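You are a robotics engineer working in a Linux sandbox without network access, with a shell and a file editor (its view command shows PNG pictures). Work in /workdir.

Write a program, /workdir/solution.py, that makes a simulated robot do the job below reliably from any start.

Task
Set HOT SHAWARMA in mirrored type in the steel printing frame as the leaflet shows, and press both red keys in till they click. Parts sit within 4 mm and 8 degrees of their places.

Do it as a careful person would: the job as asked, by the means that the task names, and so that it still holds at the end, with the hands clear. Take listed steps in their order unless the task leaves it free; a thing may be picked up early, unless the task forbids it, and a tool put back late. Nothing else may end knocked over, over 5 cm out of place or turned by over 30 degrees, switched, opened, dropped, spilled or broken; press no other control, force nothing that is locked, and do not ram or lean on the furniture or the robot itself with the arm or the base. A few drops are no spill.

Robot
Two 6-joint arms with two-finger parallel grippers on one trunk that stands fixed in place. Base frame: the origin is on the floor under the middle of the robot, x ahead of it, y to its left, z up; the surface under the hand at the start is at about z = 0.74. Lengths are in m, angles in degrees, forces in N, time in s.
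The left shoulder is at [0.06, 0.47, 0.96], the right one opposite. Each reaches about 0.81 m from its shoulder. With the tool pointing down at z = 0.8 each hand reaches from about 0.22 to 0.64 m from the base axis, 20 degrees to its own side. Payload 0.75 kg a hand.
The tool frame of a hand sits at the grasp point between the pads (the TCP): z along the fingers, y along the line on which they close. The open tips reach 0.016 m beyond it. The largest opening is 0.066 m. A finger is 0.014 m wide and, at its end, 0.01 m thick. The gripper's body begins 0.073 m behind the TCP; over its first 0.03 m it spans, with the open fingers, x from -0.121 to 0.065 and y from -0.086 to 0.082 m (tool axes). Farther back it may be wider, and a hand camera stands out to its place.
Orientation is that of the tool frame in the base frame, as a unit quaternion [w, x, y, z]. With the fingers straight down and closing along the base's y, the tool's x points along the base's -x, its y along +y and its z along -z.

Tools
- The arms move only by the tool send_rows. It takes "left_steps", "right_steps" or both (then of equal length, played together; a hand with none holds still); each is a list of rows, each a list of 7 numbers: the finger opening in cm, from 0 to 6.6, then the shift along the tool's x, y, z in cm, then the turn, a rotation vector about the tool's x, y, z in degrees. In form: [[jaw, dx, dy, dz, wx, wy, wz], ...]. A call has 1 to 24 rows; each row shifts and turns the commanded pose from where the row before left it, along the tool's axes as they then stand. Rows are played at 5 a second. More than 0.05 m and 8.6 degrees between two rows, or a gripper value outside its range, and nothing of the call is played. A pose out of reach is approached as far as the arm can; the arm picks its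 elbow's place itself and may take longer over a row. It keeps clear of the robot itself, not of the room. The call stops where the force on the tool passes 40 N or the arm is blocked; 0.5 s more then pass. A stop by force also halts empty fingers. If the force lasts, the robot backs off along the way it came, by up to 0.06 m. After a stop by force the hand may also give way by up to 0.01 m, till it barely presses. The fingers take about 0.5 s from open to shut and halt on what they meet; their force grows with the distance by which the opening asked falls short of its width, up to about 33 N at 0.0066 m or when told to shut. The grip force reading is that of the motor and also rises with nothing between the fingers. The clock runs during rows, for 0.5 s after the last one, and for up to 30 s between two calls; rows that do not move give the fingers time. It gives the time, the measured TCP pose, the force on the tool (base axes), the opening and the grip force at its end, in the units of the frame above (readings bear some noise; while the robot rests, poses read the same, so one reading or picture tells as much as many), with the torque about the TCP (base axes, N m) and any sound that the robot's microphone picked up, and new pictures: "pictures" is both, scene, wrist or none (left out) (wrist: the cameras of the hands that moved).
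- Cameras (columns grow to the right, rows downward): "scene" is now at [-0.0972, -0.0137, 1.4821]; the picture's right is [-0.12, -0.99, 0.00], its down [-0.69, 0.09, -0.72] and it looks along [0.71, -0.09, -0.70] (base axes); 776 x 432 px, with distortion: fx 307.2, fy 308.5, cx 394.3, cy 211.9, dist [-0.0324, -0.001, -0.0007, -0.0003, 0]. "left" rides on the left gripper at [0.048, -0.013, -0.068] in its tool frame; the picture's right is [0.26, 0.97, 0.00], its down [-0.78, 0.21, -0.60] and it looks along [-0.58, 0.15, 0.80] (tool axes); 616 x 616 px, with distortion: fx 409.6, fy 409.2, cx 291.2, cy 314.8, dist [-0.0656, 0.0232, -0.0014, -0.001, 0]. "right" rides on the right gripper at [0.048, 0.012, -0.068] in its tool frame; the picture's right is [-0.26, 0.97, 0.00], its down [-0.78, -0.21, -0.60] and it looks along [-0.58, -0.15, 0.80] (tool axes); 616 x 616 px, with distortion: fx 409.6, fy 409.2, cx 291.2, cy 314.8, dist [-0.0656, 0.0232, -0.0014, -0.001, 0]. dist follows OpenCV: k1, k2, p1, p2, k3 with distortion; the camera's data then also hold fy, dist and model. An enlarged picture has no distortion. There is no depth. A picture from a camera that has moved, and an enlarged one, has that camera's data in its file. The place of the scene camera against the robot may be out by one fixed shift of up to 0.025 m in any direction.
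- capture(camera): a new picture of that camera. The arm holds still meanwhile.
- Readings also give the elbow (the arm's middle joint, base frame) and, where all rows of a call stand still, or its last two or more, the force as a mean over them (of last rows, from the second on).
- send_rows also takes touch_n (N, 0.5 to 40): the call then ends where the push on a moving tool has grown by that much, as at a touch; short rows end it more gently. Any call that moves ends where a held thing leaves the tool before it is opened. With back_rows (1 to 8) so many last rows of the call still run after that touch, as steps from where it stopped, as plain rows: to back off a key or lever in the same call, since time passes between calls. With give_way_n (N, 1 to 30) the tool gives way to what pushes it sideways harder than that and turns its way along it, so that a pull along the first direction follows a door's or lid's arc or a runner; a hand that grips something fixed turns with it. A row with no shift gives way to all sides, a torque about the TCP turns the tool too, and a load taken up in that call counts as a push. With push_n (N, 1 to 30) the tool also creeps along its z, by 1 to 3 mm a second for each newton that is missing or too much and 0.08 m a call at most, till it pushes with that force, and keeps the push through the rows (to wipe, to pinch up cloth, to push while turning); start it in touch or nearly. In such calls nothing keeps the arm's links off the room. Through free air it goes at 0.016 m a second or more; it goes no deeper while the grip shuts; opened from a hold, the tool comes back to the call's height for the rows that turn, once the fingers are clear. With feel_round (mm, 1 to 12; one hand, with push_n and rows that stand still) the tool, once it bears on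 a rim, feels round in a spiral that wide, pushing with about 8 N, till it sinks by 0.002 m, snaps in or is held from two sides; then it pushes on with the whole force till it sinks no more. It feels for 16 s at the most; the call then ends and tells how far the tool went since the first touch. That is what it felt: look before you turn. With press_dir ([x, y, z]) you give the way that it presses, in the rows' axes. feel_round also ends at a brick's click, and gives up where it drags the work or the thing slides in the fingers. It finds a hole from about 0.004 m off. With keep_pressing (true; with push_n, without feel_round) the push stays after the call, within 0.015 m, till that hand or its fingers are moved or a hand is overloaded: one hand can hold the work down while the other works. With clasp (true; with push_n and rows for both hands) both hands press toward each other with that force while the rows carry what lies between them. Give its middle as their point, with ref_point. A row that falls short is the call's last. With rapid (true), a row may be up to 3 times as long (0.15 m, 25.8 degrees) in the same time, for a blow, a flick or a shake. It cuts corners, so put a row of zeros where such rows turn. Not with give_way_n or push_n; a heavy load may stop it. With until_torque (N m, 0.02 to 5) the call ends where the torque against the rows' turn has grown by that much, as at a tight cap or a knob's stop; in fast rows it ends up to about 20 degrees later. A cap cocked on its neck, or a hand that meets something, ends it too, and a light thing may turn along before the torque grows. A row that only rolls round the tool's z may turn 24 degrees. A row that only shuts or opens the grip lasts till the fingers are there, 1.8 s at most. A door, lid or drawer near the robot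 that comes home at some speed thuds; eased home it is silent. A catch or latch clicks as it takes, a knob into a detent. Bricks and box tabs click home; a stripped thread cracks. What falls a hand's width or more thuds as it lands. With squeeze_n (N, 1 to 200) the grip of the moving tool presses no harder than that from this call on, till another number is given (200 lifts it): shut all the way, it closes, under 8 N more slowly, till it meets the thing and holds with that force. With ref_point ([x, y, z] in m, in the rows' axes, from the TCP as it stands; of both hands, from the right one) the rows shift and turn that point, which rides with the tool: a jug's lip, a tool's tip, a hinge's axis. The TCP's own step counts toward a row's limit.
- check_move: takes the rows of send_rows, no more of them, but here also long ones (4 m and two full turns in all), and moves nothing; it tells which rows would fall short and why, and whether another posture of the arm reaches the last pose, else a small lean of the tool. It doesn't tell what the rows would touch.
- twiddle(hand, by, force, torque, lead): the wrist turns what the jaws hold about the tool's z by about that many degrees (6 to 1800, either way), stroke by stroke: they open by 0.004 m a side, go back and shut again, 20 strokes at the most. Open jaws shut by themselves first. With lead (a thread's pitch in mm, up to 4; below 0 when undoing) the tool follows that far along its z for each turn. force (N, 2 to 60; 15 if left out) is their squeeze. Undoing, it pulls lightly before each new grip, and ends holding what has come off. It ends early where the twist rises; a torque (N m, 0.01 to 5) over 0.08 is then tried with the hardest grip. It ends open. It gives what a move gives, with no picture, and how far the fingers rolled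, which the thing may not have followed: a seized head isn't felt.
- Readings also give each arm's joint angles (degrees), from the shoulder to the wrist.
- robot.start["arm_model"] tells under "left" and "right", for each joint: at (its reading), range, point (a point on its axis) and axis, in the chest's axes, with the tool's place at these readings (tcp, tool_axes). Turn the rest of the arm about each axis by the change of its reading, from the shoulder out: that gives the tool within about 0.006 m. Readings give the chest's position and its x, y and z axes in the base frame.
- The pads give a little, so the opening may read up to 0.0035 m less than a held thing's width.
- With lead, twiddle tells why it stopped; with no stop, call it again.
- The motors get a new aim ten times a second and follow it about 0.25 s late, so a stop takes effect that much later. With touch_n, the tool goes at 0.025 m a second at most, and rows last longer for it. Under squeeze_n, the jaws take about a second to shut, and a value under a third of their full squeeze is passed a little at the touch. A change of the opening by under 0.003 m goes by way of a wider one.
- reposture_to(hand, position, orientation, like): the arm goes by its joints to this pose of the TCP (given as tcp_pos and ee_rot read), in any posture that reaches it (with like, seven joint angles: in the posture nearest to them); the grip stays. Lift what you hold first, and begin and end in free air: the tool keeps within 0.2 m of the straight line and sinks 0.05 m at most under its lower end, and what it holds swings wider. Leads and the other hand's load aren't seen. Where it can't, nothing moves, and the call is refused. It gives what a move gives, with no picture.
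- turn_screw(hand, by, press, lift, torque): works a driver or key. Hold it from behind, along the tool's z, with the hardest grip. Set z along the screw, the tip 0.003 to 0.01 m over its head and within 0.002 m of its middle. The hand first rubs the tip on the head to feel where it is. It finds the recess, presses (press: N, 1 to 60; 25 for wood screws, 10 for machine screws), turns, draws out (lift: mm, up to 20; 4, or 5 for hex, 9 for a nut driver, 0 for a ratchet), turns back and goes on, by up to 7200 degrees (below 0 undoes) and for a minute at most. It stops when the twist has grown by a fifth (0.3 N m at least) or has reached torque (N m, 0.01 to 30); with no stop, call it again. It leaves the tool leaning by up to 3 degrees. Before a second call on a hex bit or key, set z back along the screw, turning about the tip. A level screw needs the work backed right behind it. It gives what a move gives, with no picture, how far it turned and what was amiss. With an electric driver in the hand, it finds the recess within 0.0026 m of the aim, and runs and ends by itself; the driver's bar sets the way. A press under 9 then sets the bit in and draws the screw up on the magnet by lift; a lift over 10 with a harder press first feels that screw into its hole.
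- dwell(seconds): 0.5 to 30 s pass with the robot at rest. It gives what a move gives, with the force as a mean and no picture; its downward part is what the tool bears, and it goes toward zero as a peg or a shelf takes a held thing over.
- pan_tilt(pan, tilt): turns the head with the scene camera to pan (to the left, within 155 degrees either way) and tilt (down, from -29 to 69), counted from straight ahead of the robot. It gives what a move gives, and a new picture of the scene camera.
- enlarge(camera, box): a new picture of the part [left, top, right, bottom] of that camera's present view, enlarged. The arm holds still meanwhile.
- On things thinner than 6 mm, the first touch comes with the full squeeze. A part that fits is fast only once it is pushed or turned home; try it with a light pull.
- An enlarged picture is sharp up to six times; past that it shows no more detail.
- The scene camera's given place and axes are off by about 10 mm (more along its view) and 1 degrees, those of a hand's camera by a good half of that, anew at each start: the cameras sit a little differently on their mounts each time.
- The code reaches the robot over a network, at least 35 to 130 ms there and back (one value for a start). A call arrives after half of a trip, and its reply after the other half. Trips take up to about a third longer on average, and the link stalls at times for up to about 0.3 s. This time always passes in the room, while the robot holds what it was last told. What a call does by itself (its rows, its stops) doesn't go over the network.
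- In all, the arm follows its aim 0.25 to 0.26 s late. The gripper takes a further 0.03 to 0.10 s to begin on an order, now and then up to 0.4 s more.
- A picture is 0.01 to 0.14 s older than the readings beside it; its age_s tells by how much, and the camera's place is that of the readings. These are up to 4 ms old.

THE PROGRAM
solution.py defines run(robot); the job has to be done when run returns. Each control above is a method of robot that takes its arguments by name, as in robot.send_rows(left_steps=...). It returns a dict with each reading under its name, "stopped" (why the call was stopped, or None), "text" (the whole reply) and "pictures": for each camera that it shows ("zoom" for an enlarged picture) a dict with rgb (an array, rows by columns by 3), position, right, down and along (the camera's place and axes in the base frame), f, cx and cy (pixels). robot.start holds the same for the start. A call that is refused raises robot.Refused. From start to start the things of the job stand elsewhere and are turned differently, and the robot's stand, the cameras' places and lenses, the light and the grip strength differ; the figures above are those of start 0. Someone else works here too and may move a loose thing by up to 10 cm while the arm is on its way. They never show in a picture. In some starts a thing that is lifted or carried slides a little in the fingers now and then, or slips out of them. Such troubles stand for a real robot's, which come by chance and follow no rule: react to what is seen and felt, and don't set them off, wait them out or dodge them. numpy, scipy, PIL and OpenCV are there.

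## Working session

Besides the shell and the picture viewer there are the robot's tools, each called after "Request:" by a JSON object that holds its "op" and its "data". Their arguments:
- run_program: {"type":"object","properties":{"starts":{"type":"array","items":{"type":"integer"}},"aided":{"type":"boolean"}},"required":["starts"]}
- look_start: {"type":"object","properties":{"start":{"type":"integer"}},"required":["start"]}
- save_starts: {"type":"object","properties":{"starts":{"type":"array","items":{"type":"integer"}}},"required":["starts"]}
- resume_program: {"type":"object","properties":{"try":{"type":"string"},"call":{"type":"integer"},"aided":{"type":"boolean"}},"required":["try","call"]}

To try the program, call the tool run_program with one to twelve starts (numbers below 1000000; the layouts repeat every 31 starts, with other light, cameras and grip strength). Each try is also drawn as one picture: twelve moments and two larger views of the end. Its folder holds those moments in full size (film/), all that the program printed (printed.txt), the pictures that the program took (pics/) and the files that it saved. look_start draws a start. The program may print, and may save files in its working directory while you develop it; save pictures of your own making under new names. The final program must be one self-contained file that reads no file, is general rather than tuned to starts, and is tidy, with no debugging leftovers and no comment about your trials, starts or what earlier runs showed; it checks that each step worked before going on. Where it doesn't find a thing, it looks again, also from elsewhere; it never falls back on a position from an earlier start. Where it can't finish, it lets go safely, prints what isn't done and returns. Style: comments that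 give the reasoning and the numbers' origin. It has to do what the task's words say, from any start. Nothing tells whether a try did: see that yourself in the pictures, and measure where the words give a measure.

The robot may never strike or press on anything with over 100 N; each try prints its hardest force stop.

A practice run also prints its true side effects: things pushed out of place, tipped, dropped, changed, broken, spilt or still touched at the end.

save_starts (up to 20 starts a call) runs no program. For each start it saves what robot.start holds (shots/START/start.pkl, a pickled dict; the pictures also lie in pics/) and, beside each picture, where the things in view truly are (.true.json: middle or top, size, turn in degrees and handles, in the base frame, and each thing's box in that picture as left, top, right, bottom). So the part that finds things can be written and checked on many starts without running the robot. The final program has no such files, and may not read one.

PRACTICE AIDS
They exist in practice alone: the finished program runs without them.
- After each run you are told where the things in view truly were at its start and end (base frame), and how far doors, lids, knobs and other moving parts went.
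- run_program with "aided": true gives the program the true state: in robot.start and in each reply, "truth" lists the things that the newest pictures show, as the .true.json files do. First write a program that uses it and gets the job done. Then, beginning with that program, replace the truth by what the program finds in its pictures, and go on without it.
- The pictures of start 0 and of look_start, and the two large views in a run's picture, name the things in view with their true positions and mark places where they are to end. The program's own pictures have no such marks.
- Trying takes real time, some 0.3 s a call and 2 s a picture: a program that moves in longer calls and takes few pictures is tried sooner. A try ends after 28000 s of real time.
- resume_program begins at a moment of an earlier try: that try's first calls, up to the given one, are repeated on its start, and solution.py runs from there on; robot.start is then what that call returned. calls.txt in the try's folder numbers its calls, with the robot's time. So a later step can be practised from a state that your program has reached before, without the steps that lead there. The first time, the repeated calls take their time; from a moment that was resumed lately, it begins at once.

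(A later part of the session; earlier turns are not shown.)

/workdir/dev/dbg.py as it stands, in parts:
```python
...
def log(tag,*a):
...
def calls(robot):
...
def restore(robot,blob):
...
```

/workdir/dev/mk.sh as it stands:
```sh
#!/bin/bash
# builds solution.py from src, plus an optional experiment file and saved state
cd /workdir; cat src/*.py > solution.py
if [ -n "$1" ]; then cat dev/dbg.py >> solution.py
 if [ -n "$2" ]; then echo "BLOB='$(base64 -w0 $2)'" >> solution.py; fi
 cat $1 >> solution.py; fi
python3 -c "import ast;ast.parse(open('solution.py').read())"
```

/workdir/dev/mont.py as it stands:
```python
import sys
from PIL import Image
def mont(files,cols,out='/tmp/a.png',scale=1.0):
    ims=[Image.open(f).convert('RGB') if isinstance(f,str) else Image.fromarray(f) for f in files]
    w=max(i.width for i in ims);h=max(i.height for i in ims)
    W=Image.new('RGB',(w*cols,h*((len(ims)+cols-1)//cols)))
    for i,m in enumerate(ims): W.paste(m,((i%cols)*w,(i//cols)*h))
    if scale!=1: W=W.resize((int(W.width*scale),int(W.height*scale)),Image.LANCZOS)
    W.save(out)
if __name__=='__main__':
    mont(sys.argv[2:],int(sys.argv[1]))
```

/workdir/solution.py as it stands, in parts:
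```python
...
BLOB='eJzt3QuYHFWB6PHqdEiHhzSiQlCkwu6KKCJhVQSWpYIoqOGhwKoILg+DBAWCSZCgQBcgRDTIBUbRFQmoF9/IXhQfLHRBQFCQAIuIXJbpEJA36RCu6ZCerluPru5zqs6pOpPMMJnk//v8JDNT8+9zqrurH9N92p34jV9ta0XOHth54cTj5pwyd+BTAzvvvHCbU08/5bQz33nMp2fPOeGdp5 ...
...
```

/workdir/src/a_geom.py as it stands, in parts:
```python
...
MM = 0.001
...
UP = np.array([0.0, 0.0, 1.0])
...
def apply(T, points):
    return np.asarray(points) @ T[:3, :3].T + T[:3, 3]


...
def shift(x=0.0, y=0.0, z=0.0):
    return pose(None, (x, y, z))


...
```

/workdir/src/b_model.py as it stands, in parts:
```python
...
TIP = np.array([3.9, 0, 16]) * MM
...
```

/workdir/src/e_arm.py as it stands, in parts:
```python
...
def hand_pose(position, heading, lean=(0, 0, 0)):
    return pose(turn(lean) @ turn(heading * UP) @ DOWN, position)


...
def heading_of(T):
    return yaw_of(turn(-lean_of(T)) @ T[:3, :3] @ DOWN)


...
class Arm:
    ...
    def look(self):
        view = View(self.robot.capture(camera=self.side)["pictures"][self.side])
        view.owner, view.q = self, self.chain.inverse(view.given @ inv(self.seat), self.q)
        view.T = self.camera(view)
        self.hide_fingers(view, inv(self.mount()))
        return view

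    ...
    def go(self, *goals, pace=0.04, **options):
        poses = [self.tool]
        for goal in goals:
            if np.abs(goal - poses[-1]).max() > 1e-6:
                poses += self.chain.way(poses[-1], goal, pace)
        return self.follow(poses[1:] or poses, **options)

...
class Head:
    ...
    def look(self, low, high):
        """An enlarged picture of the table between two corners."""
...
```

Request:
{"op": "resume_program", "data": {"try": "013_start0", "call": 128, "aided": true}}

```text
start 0: the program ran to its end; ended at 415 s after 128 calls; force stops 0; side effects: none; picture: runs/014_start0/film.png
truly, at the start (base frame, m): steel printing frame middle [0.322, -0.143, 0.749], turned -89.0 degrees; yellow spacing bar middle [0.321, -0.339, 0.746], turned -40.0 degrees; spit picture block middle [0.553, -0.226, 0.752], turned 56.0 degrees; letter h block middle [0.538, 0.095, 0.752], turned -126.0 degrees; letter o block middle [0.447, -0.146, 0.752], turned -126.0 degrees; letter t block middle [0.442, -0.281, 0.752], turned -179.0 degrees; spit picture block middle [0.471, 0.011, 0.752], turned -67.0 degrees; letter s block middle [0.592, -0.15, 0.752], turned 66.0 degrees; letter h block middle [0.484, -0.271, 0.752], turned -40.0 degrees; letter a block middle [0.534, 0.013, 0.752], turned -38.0 degrees; letter w block middle [0.512, -0.152, 0.752], turned 170.0 degrees; letter a block middle [0.536, -0.355, 0.752], turned 150.0 degrees; letter r block middle [0.353, 0.122, 0.752], turned -141.0 degrees; letter m block middle [0.359, 0.012, 0.752], turned 150.0 degrees; letter a block middle [0.249, 0.106, 0.752], turned -42.0 degrees; red locking key middle [0.453, 0.074, 0.75], turned -168.0 degrees
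truly, at the end (base frame, m): steel printing frame middle [0.322, -0.143, 0.749], turned -89.0 degrees; yellow spacing bar middle [0.322, -0.143, 0.752], turned 91.0 degrees; spit picture block middle [0.347, -0.204, 0.758], turned 91.0 degrees; letter h block middle [0.538, 0.095, 0.752], turned -126.0 degrees; letter o block middle [0.345, -0.149, 0.758], turned -89.0 degrees; letter t block middle [0.345, -0.132, 0.758], turned -89.0 degrees; spit picture block middle [0.473, 0.004, 0.752], turned -67.0 degrees; letter h block middle [0.345, -0.167, 0.758], turned -89.0 degrees; letter a block middle [0.534, 0.013, 0.752], turned -38.0 degrees; letter w block middle [0.512, -0.152, 0.752], turned 170.0 degrees; letter a block middle [0.536, -0.355, 0.752], turned 150.0 degrees; letter r block middle [0.353, 0.122, 0.752], turned -141.0 degrees; letter m block middle [0.359, 0.012, 0.752], turned 150.0 degrees; letter a block middle [0.249, 0.106, 0.752], turned -42.0 degrees; red locking key middle [0.453, 0.074, 0.75], turned -168.0 degrees; red locking key middle [0.345, -0.065, 0.756], turned 91.0 degrees
0.  -1.4  0.   0.   0.1]
hover [-3.9 -3.2 35.6 11.  -0.9 -0.5]
step (-4, -4, 19, 1) [-3.8 -3.3 19.9 11.1 -0.2 -0.1] [0.3 0.3 0.2]
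step (-4, -4, 12, 1) [-4.9 -4.5 12.1 11.2  0.2  0.1] [-0.4  0.2 -0.1]
step (-4, 3, 12, 1) [-2.7  0.6 12.5 11.   0.1 -0.2] [ 3.1  1.3 -1.8]
step (-4, 2.5, 8, 0.4) [-1.8  0.9  8.4  4.4 -0.1 -0.4] [-1.2 -2.1  0.7]
step (-4, 1, 4, 0) [-3.   1.2  5.  -0.3  0.2 -0.1] [-2.3 -2.2  1.8]
step (3, 0.5, 3.5, 0) [ 0.8  0.8  5.2 -0.1  0.3 -0.4] [ 2.5  4.6 -2. ]
in #15
frame #16 frame 0.75/136 [ 0.6 -0.1 -0.7  0.1 -0.  -0. ]
placed #16 T 0.62/149 [-0.2 -0.7  0.1 -0.1 -1.6 -0.1]
saved p4 call 82
plan spit 2.6 left 0 25.0
pick #17 spit 0.73/341 [ 0.7  0.9  0.9 -0.  -0.2  0.1]
pick #18 spit 0.73/341 [-0.3 -0.2  1.  -0.  -0.1  0. ]
at grasp [-1.1 -0.4  0.8]
gripped [-1.2 -1.1  0.8] 29.2
held #19 spit 0.14/110 [11.  -0.3 -5.2 -0.3 -4.1  0.1]
frame #19 frame 0.00/0 [ 0. -0. -0. -0.  0. -0.]
hover [-103.5 -124.    35.8    0.3    0.1   21.6]
held #20 spit 0.11/133 [ 4.9 -0.5 -4.1 -0.1 -5.5 -0.6]
frame #20 frame 0.87/134 [ 0.6  0.6 -0.6  0.3 -0.1 -0.1]
hover [-3.7 -2.3 26.9 10.6  0.3 -0.1]
step (-4, -4, 19, 1) [-5.8 -7.1 19.8 10.9  0.1  0.3] [ 0.5 -0.4  1.7]
step (-4, -4, 12, 1) [-5.2 -6.5 10.8 11.1  0.   0.2] [ 0.3 -1.2  0.3]
step (-4, 3, 12, 1) [-4.1  3.9 12.  11.  -0.1 -0.3] [ 3.2 -4.5 -1.9]
step (-4, 2.5, 8, 0.4) [-4.5  2.7  7.7  4.8 -0.1  0.2] [-2.5  3.2  0.9]
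step (-4, 1, 4, 0) [-4.4  3.3  3.5  0.2  0.1  0.3] [-1.8  4.5  2.1]
step (3, 0.5, 3.5, 0) [ 2.   0.3  3.6  0.2 -0.1 -0.1] [-2.3  5.2  1.3]
in #21
frame #22 frame 0.91/125 [ 0.1 -0.6 -0.7  0.3  0.3  0. ]
placed #22 spit 0.22/341 [ 1.7 -2.2  3.  -1.3 -1.1  0.1]
saved p5 call 107
plan key 0.3 right 0 0.0
pick #23 key 0.95/76 [ 0.4  0.8 -1.1  0.1 -0.1  1.3]
at grasp [-0.6  0.3 -0.3]
gripped [-0.8  0.1 -0.7] 28.7
held #24 key 1.00/51 [-0.2 -0.4 -0.6 -0.2  0.9 -0.2]
frame #24 frame 0.96/52 [-0.5 -0.  -0.7 -0.1  0.1 -0. ]
hover [-3.4 -2.9 30.3 11.  -1.1 -0.4]
step (-3, -4, 18, 1) [-3.5 -3.6 19.3 11.2 -0.2 -0.3] [-0.1 -0.1  2.1]
step (2, -4, 17, 1) [ 2.7 -4.5 15.9 11.   0.   0.2] [ 2.3  2.6 -1.7]
step (2, -4, 12, 1) [ 1.2 -4.4 12.2 10.8  0.2  0. ] [-0.6 -2.4  0.2]
step (2, 3, 12, 1) [ 3.6  0.4 10.7 11.   0.1  0.1] [ 1.9  1.9 -2. ]
step (1.5, 2.5, 8, 0.4) [2.7 0.2 8.3 4.6 0.2 0. ] [-1.1 -1.7  0.1]
step (0.5, 1, 2, 0) [ 1.1 -0.2  2.8  0.1 -0.1  0.2] [-2.6 -4.1  3.5]
in #25
frame #26 frame 0.84/92 [-0.3  0.1 -0.5  0.4  0.  -0.1]
placed #26 key 0.88/76 [-1.4 -0.2 -0.6 -1.4  0.  -0.1]
saved p14 call 128
```

```bash
cd /workdir/runs/014_start0 && head -62 printed.txt | cut -c1-110; sed -n 205,226p calls.txt; python3 ../../dev/mont.py 3 v017.jpg v018.jpg v019.jpg v014.jpg v016.jpg v024.jpg
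```

```text
plan spit 0.6 right 2 -5.0
pick #1 spit 0.86/341 [ 0.1 -0.1  0.9 -0.  -0.2 -0.3]
at grasp [-2.1  0.3  0.2]
gripped [-2.7 -0.5  0.2] 28.8
held #2 spit 0.90/314 [ 1.1  0.1 -0.3 -0.3 -0.8 -0. ]
frame #2 frame 0.70/20 [ 0.  -0.3 -1.   0.1 -0.  -0.1]
hover [-7.2 -3.3 33.6 11.3  0.5 -0. ]
step (-4, -4, 19, 1) [-2.6 -4.9 19.9 11.1  0.2 -0.2] [0.9 0.4 0.4]
step (-4, -4, 12, 1) [-3.2 -4.5 11.8 10.7 -0.2  0.2] [-1.  -2.1  0.6]
step (-4, 3, 12, 1) [-3.1  1.  13.1 11.4  0.2 -0.1] [ 3.7  1.4 -1.3]
step (-4, 2.5, 8, 0.4) [-4.   0.7  9.   5.   0.2  0. ] [ 0.1 -1.4  0.7]
step (-4, 1, 4, 0) [-5.3  1.   4.1  0.2  0.3  0.2] [-1.5 -0.8  0.7]
step (3, 0.5, 3.5, 0) [0.7 1.  4.1 0.3 0.3 0. ] [ 1.6  3.7 -3. ]
in #3
frame #4 frame 0.78/59 [ 1.1 -0.7 -1.7  0.2 -0.1  0.1]
placed #4 spit 0.85/341 [ 1.2 -0.6  2.3  0.3 -1.1 -0.1]
saved p1 call 23
plan H 0.0 right 0 0.0
pick #5 H 0.95/185 [-0.8 -1.   0.2 -0.  -0.  -0.3]
at grasp [ 0.3 -0.8 -1.2]
gripped [-0.1 -0.6 -1.6] 29.1
held #6 H 0.83/143 [ 1.  -0.1  0.9  0.1  0.1  0. ]
frame #6 frame 0.79/115 [-0.1  1.2 -0.8  0.1  0.1  0. ]
hover [-5.2 -2.6 34.8 10.9 -0.1  0.3]
step (-4, -4, 19, 1) [-2.7 -4.3 18.8 10.8 -0.1 -0.5] [0.4 0.3 2.2]
step (-4, -4, 12, 1) [-3.7 -4.6 12.1 11.  -0.1  0. ] [0.5 0.5 0.9]
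step (-4, 3, 12, 1) [-4.6  0.7 11.3 11.1  0.1  0.3] [ 3.1  1.9 -2.2]
step (-4, 2.5, 8, 0.4) [-4.4  0.8  7.7  4.8 -0.   0.2] [-0.1 -1.6  1.2]
step (-4, 1, 4, 0) [-5.5  1.   4.1  0.1  0.3  0.5] [-2.  -1.4  1.5]
step (3, 0.5, 3.5, 0) [-1.7  1.3  4.4  0.2  0.5  0.1] [ 1.4  3.4 -0.1]
in #7
frame #8 frame 0.81/171 [-0.5  0.  -0.9  0.1  0.  -0.1]
placed #8 H 0.59/185 [-0.2  0.4  0.8 -0.1  1.4  0.1]
saved p2 call 44
plan O 0.0 right 0 0.0
pick #9 O 0.96/191 [-0.  -0.5 -0.1  0.   0.  -0.1]
at grasp [ 0.5  0.6 -0.5]
gripped [ 1.2  0.9 -1.1] 28.9
held #10 O 0.87/150 [-1.8 -0.1  0.7  0.2 -0.  -0.1]
frame #10 frame 0.73/101 [ 0.8 -0.3 -0.3 -0.  -0.   0. ]
hover [-1.7 -3.2 32.4 11.1  0.   0.2]
step (-4, -4, 19, 1) [-4.1 -4.5 19.6 10.9 -0.   0.1] [-0.7 -1.9  0.6]
step (-4, -4, 12, 1) [-3.4 -5.  12.1 11.2 -0.1 -0.2] [0.7 0.6 0.7]
step (-4, 3, 12, 1) [-3.4  0.5 13.  10.9 -0.  -0.2] [ 2.6  1.4 -1.1]
step (-4, 2.5, 8, 0.4) [-4.3  0.7  8.8  4.6 -0.1 -0.1] [-0.6 -1.5  1.4]
step (-4, 1, 4, 0) [-4.9 -0.   3.6  0.1  0.3  0.1] [-0.7 -0.9  1.4]
step (3, 0.5, 3.5, 0) [-0.7  0.2  4.1 -0.   0.6 -0.1] [ 1.7  3.3 -1.9]
in #11
frame #12 frame 0.80/150 [-0.8  0.3 -0.9  0.1  0.  -0. ]
placed #12 O 0.71/191 [ 0.3  0.6  0.8  0.4  1.2 -0.2]
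saved p3 call 63
plan T 0.0 right 2 0.0
pick #13 T 0.98/149 [ 0.2  0.2 -0.3 -0.   0.   0.3]
at grasp [ 0.7  0.  -0.9]
gripped [-0.9 -0.7 -1.5] 29.1
held #14 T 0.86/104 [ 0.3  0.2  1.   0.1 -0.9  0.1]
frame #14 frame 0.76/95 [-0.5  0.  -1.4  0.   0.   0.1]
hover [-3.9 -3.2 35.6 11.  -0.9 -0.5]
step (-4, -4, 19, 1) [-3.8 -3.3 19.9 11.1 -0.2 -0.1] [0.3 0.3 0.2]
step (-4, -4, 12, 1) [-4.9 -4.5 12.1 11.2  0.2  0.1] [-0.4  0.2 -0.1]
step (-4, 3, 12, 1) [-2.7  0.6 12.5 11.   0.1 -0.2] [ 3.1  1.3 -1.8]
step (-4, 2.5, 8, 0.4) [-1.8  0.9  8.4  4.4 -0.1 -0.4] [-1.2 -2.1  0.7]
205 355.4 s send_rows
206 355.5 s capture
207 356.3 s send_rows
208 357.2 s send_rows
209 358.6 s send_rows
210 358.7 s capture
211 360.2 s send_rows
212 363.5 s send_rows
213 367.6 s send_rows
214 367.7 s capture
215 368.6 s send_rows
216 368.7 s capture
217 369.8 s send_rows
218 371.0 s send_rows
219 372.0 s send_rows
220 373.1 s send_rows
221 374.3 s send_rows
222 374.3 s capture
223 377.4 s send_rows
224 377.5 s capture
225 380.0 s send_rows
226 381.1 s send_rows
```

View /tmp/a.png

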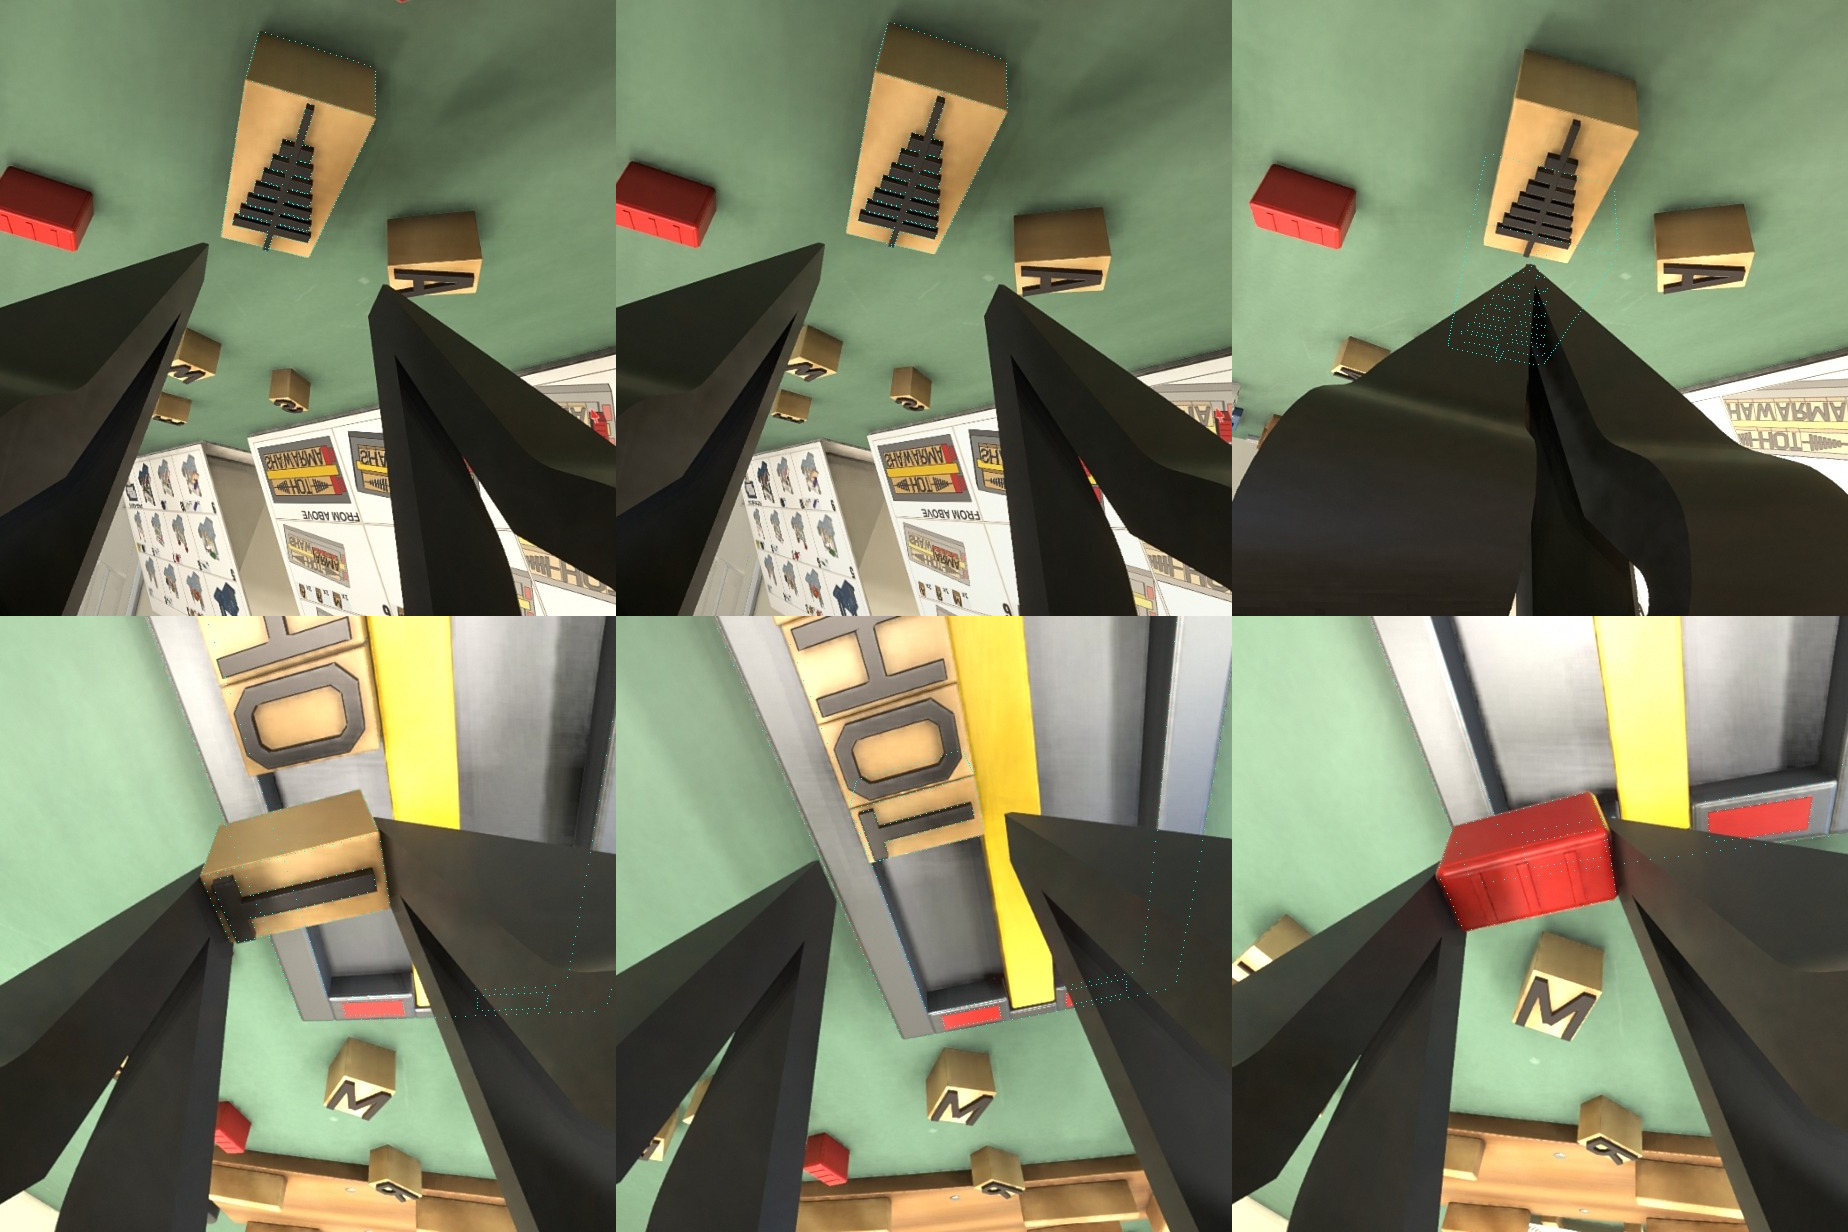

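```bash
cd /workdir && cat > dev/x7.py <<'EOF'
def run(robot):
    robot=calls(robot);job=restore(robot,BLOB);a=job.busy
    p=job.places[14];K=job.frame.T@p.T@shift(-1.5*MM,0,20*MM)
    h=heading_of(a.tool)
    at=lambda z:hand_pose(K[:3,3]+z*MM*UP,h)@shift(*-TIP)
    a.opening=10*MM
    a.go(at(15));a.go(at(4))
    for z in (1,-2,-5,-8,-11,-14,-18,-22,-26):
        r=a.go(at(z),touching=True,pace=.003,rest=2)
        print(z,(apply(a.tool,TIP)-K[:3,3])*1000,a.force,r['stopped'],r['text'][:60] if z>-26 else r['text'],[l for l in r['text'].split('\n') if 'lick' in l])
        if r['stopped']: break
    log('x',a.look())
    a.go(at(30))
    log('x',a.look())
EOF
dev/mk.sh dev/x7.py runs/014_start0/p14.st; tail -2 runs/014_start0/calls.txt
```

```text
255 414.6 s send_rows
256 414.6 s capture
```

Request:
{"op": "resume_program", "data": {"try": "014_start0", "call": 256, "aided": true}}

```text
start 0: the program ran to its end; ended at 434 s after 12 calls; force stops 1, the hardest at 40 N; side effects: none; picture: runs/015_start0/film.png
truly, at the start (base frame, m): steel printing frame middle [0.322, -0.143, 0.749], turned -89.0 degrees; yellow spacing bar middle [0.321, -0.339, 0.746], turned -40.0 degrees; spit picture block middle [0.553, -0.226, 0.752], turned 56.0 degrees; letter h block middle [0.538, 0.095, 0.752], turned -126.0 degrees; letter o block middle [0.447, -0.146, 0.752], turned -126.0 degrees; letter t block middle [0.442, -0.281, 0.752], turned -179.0 degrees; spit picture block middle [0.471, 0.011, 0.752], turned -67.0 degrees; letter s block middle [0.592, -0.15, 0.752], turned 66.0 degrees; letter h block middle [0.484, -0.271, 0.752], turned -40.0 degrees; letter a block middle [0.534, 0.013, 0.752], turned -38.0 degrees;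 letter w block middle [0.512, -0.152, 0.752], turned 170.0 degrees; letter a block middle [0.536, -0.355, 0.752], turned 150.0 degrees; letter r block middle [0.353, 0.122, 0.752], turned -141.0 degrees; letter m block middle [0.359, 0.012, 0.752], turned 150.0 degrees; letter a block middle [0.249, 0.106, 0.752], turned -42.0 degrees; red locking key middle [0.453, 0.074, 0.75], turned -168.0 degrees
truly, at the end (base frame, m): steel printing frame middle [0.321, -0.143, 0.749], turned -89.0 degrees; yellow spacing bar middle [0.321, -0.143, 0.752], turned 91.0 degrees; spit picture block middle [0.345, -0.204, 0.758], turned 91.0 degrees; letter h block middle [0.538, 0.095, 0.752], turned -126.0 degrees; letter o block middle [0.345, -0.149, 0.758], turned -89.0 degrees; letter t block middle [0.344, -0.132, 0.758], turned -89.0 degrees; spit picture block middle [0.24, -0.114, 0.755], turned -87.0 degrees; letter h block middle [0.344, -0.167, 0.758], turned -89.0 degrees; letter a block middle [0.534, 0.013, 0.752], turned -38.0 degrees; letter w block middle [0.512, -0.152, 0.752], turned 170.0 degrees; letter a block middle [0.536, -0.355, 0.752], turned 150.0 degrees; letter r block middle [0.353, 0.122, 0.752], turned -141.0 degrees; letter m block middle [0.359, 0.012, 0.752], turned 150.0 degrees; letter a block middle [0.249, 0.106, 0.752], turned -42.0 degrees; red locking key middle [0.453, 0.074, 0.75], turned -168.0 degrees; red locking key middle [0.344, -0.061, 0.761], turned 91.0 degrees
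1 [3.6 1.9 9.8] [-1.  -6.7 20.6] None time_s: 418.1
left_tcp_pos: [0.3208, 0.5005, 1.0425]
left_ee []
-2 [4.  1.9 9.8] [-2.3 -6.6 23.1] None time_s: 420.2
left_tcp_pos: [0.3208, 0.5005, 1.0425]
left_ee []
-5 [4.5 2.1 9.8] [-2.5 -7.9 25.8] None time_s: 422.4
left_tcp_pos: [0.3209, 0.5006, 1.0426]
left_ee []
-8 [ 5.2  2.7 10. ] [-2.  -9.6 29.5] None time_s: 424.9
left_tcp_pos: [0.3209, 0.5006, 1.0426]
left_ee []
-11 [6.  2.6 9.9] [ -4.  -10.7  30.5] None time_s: 427.5
left_tcp_pos: [0.321, 0.5006, 1.0426]
left_ee_ []
-14 [7.  2.6 9.8] [ -3.9 -12.1  33.8] None time_s: 430.4
left_tcp_pos: [0.3211, 0.5007, 1.0427]
left_ee []
-18 [ 8.2  2.6 11.1] [-0.7 -1.4  6.3] stopped in row 12 (right hand): the force on the tool passed its limit at 40 N (the readings are from after the stop); the commanded pose is now the measured one time_s: 433.4
left_tcp_pos: [0.3211, 0.5007, 1.0427]
left_ee []
x #1
x #2
```

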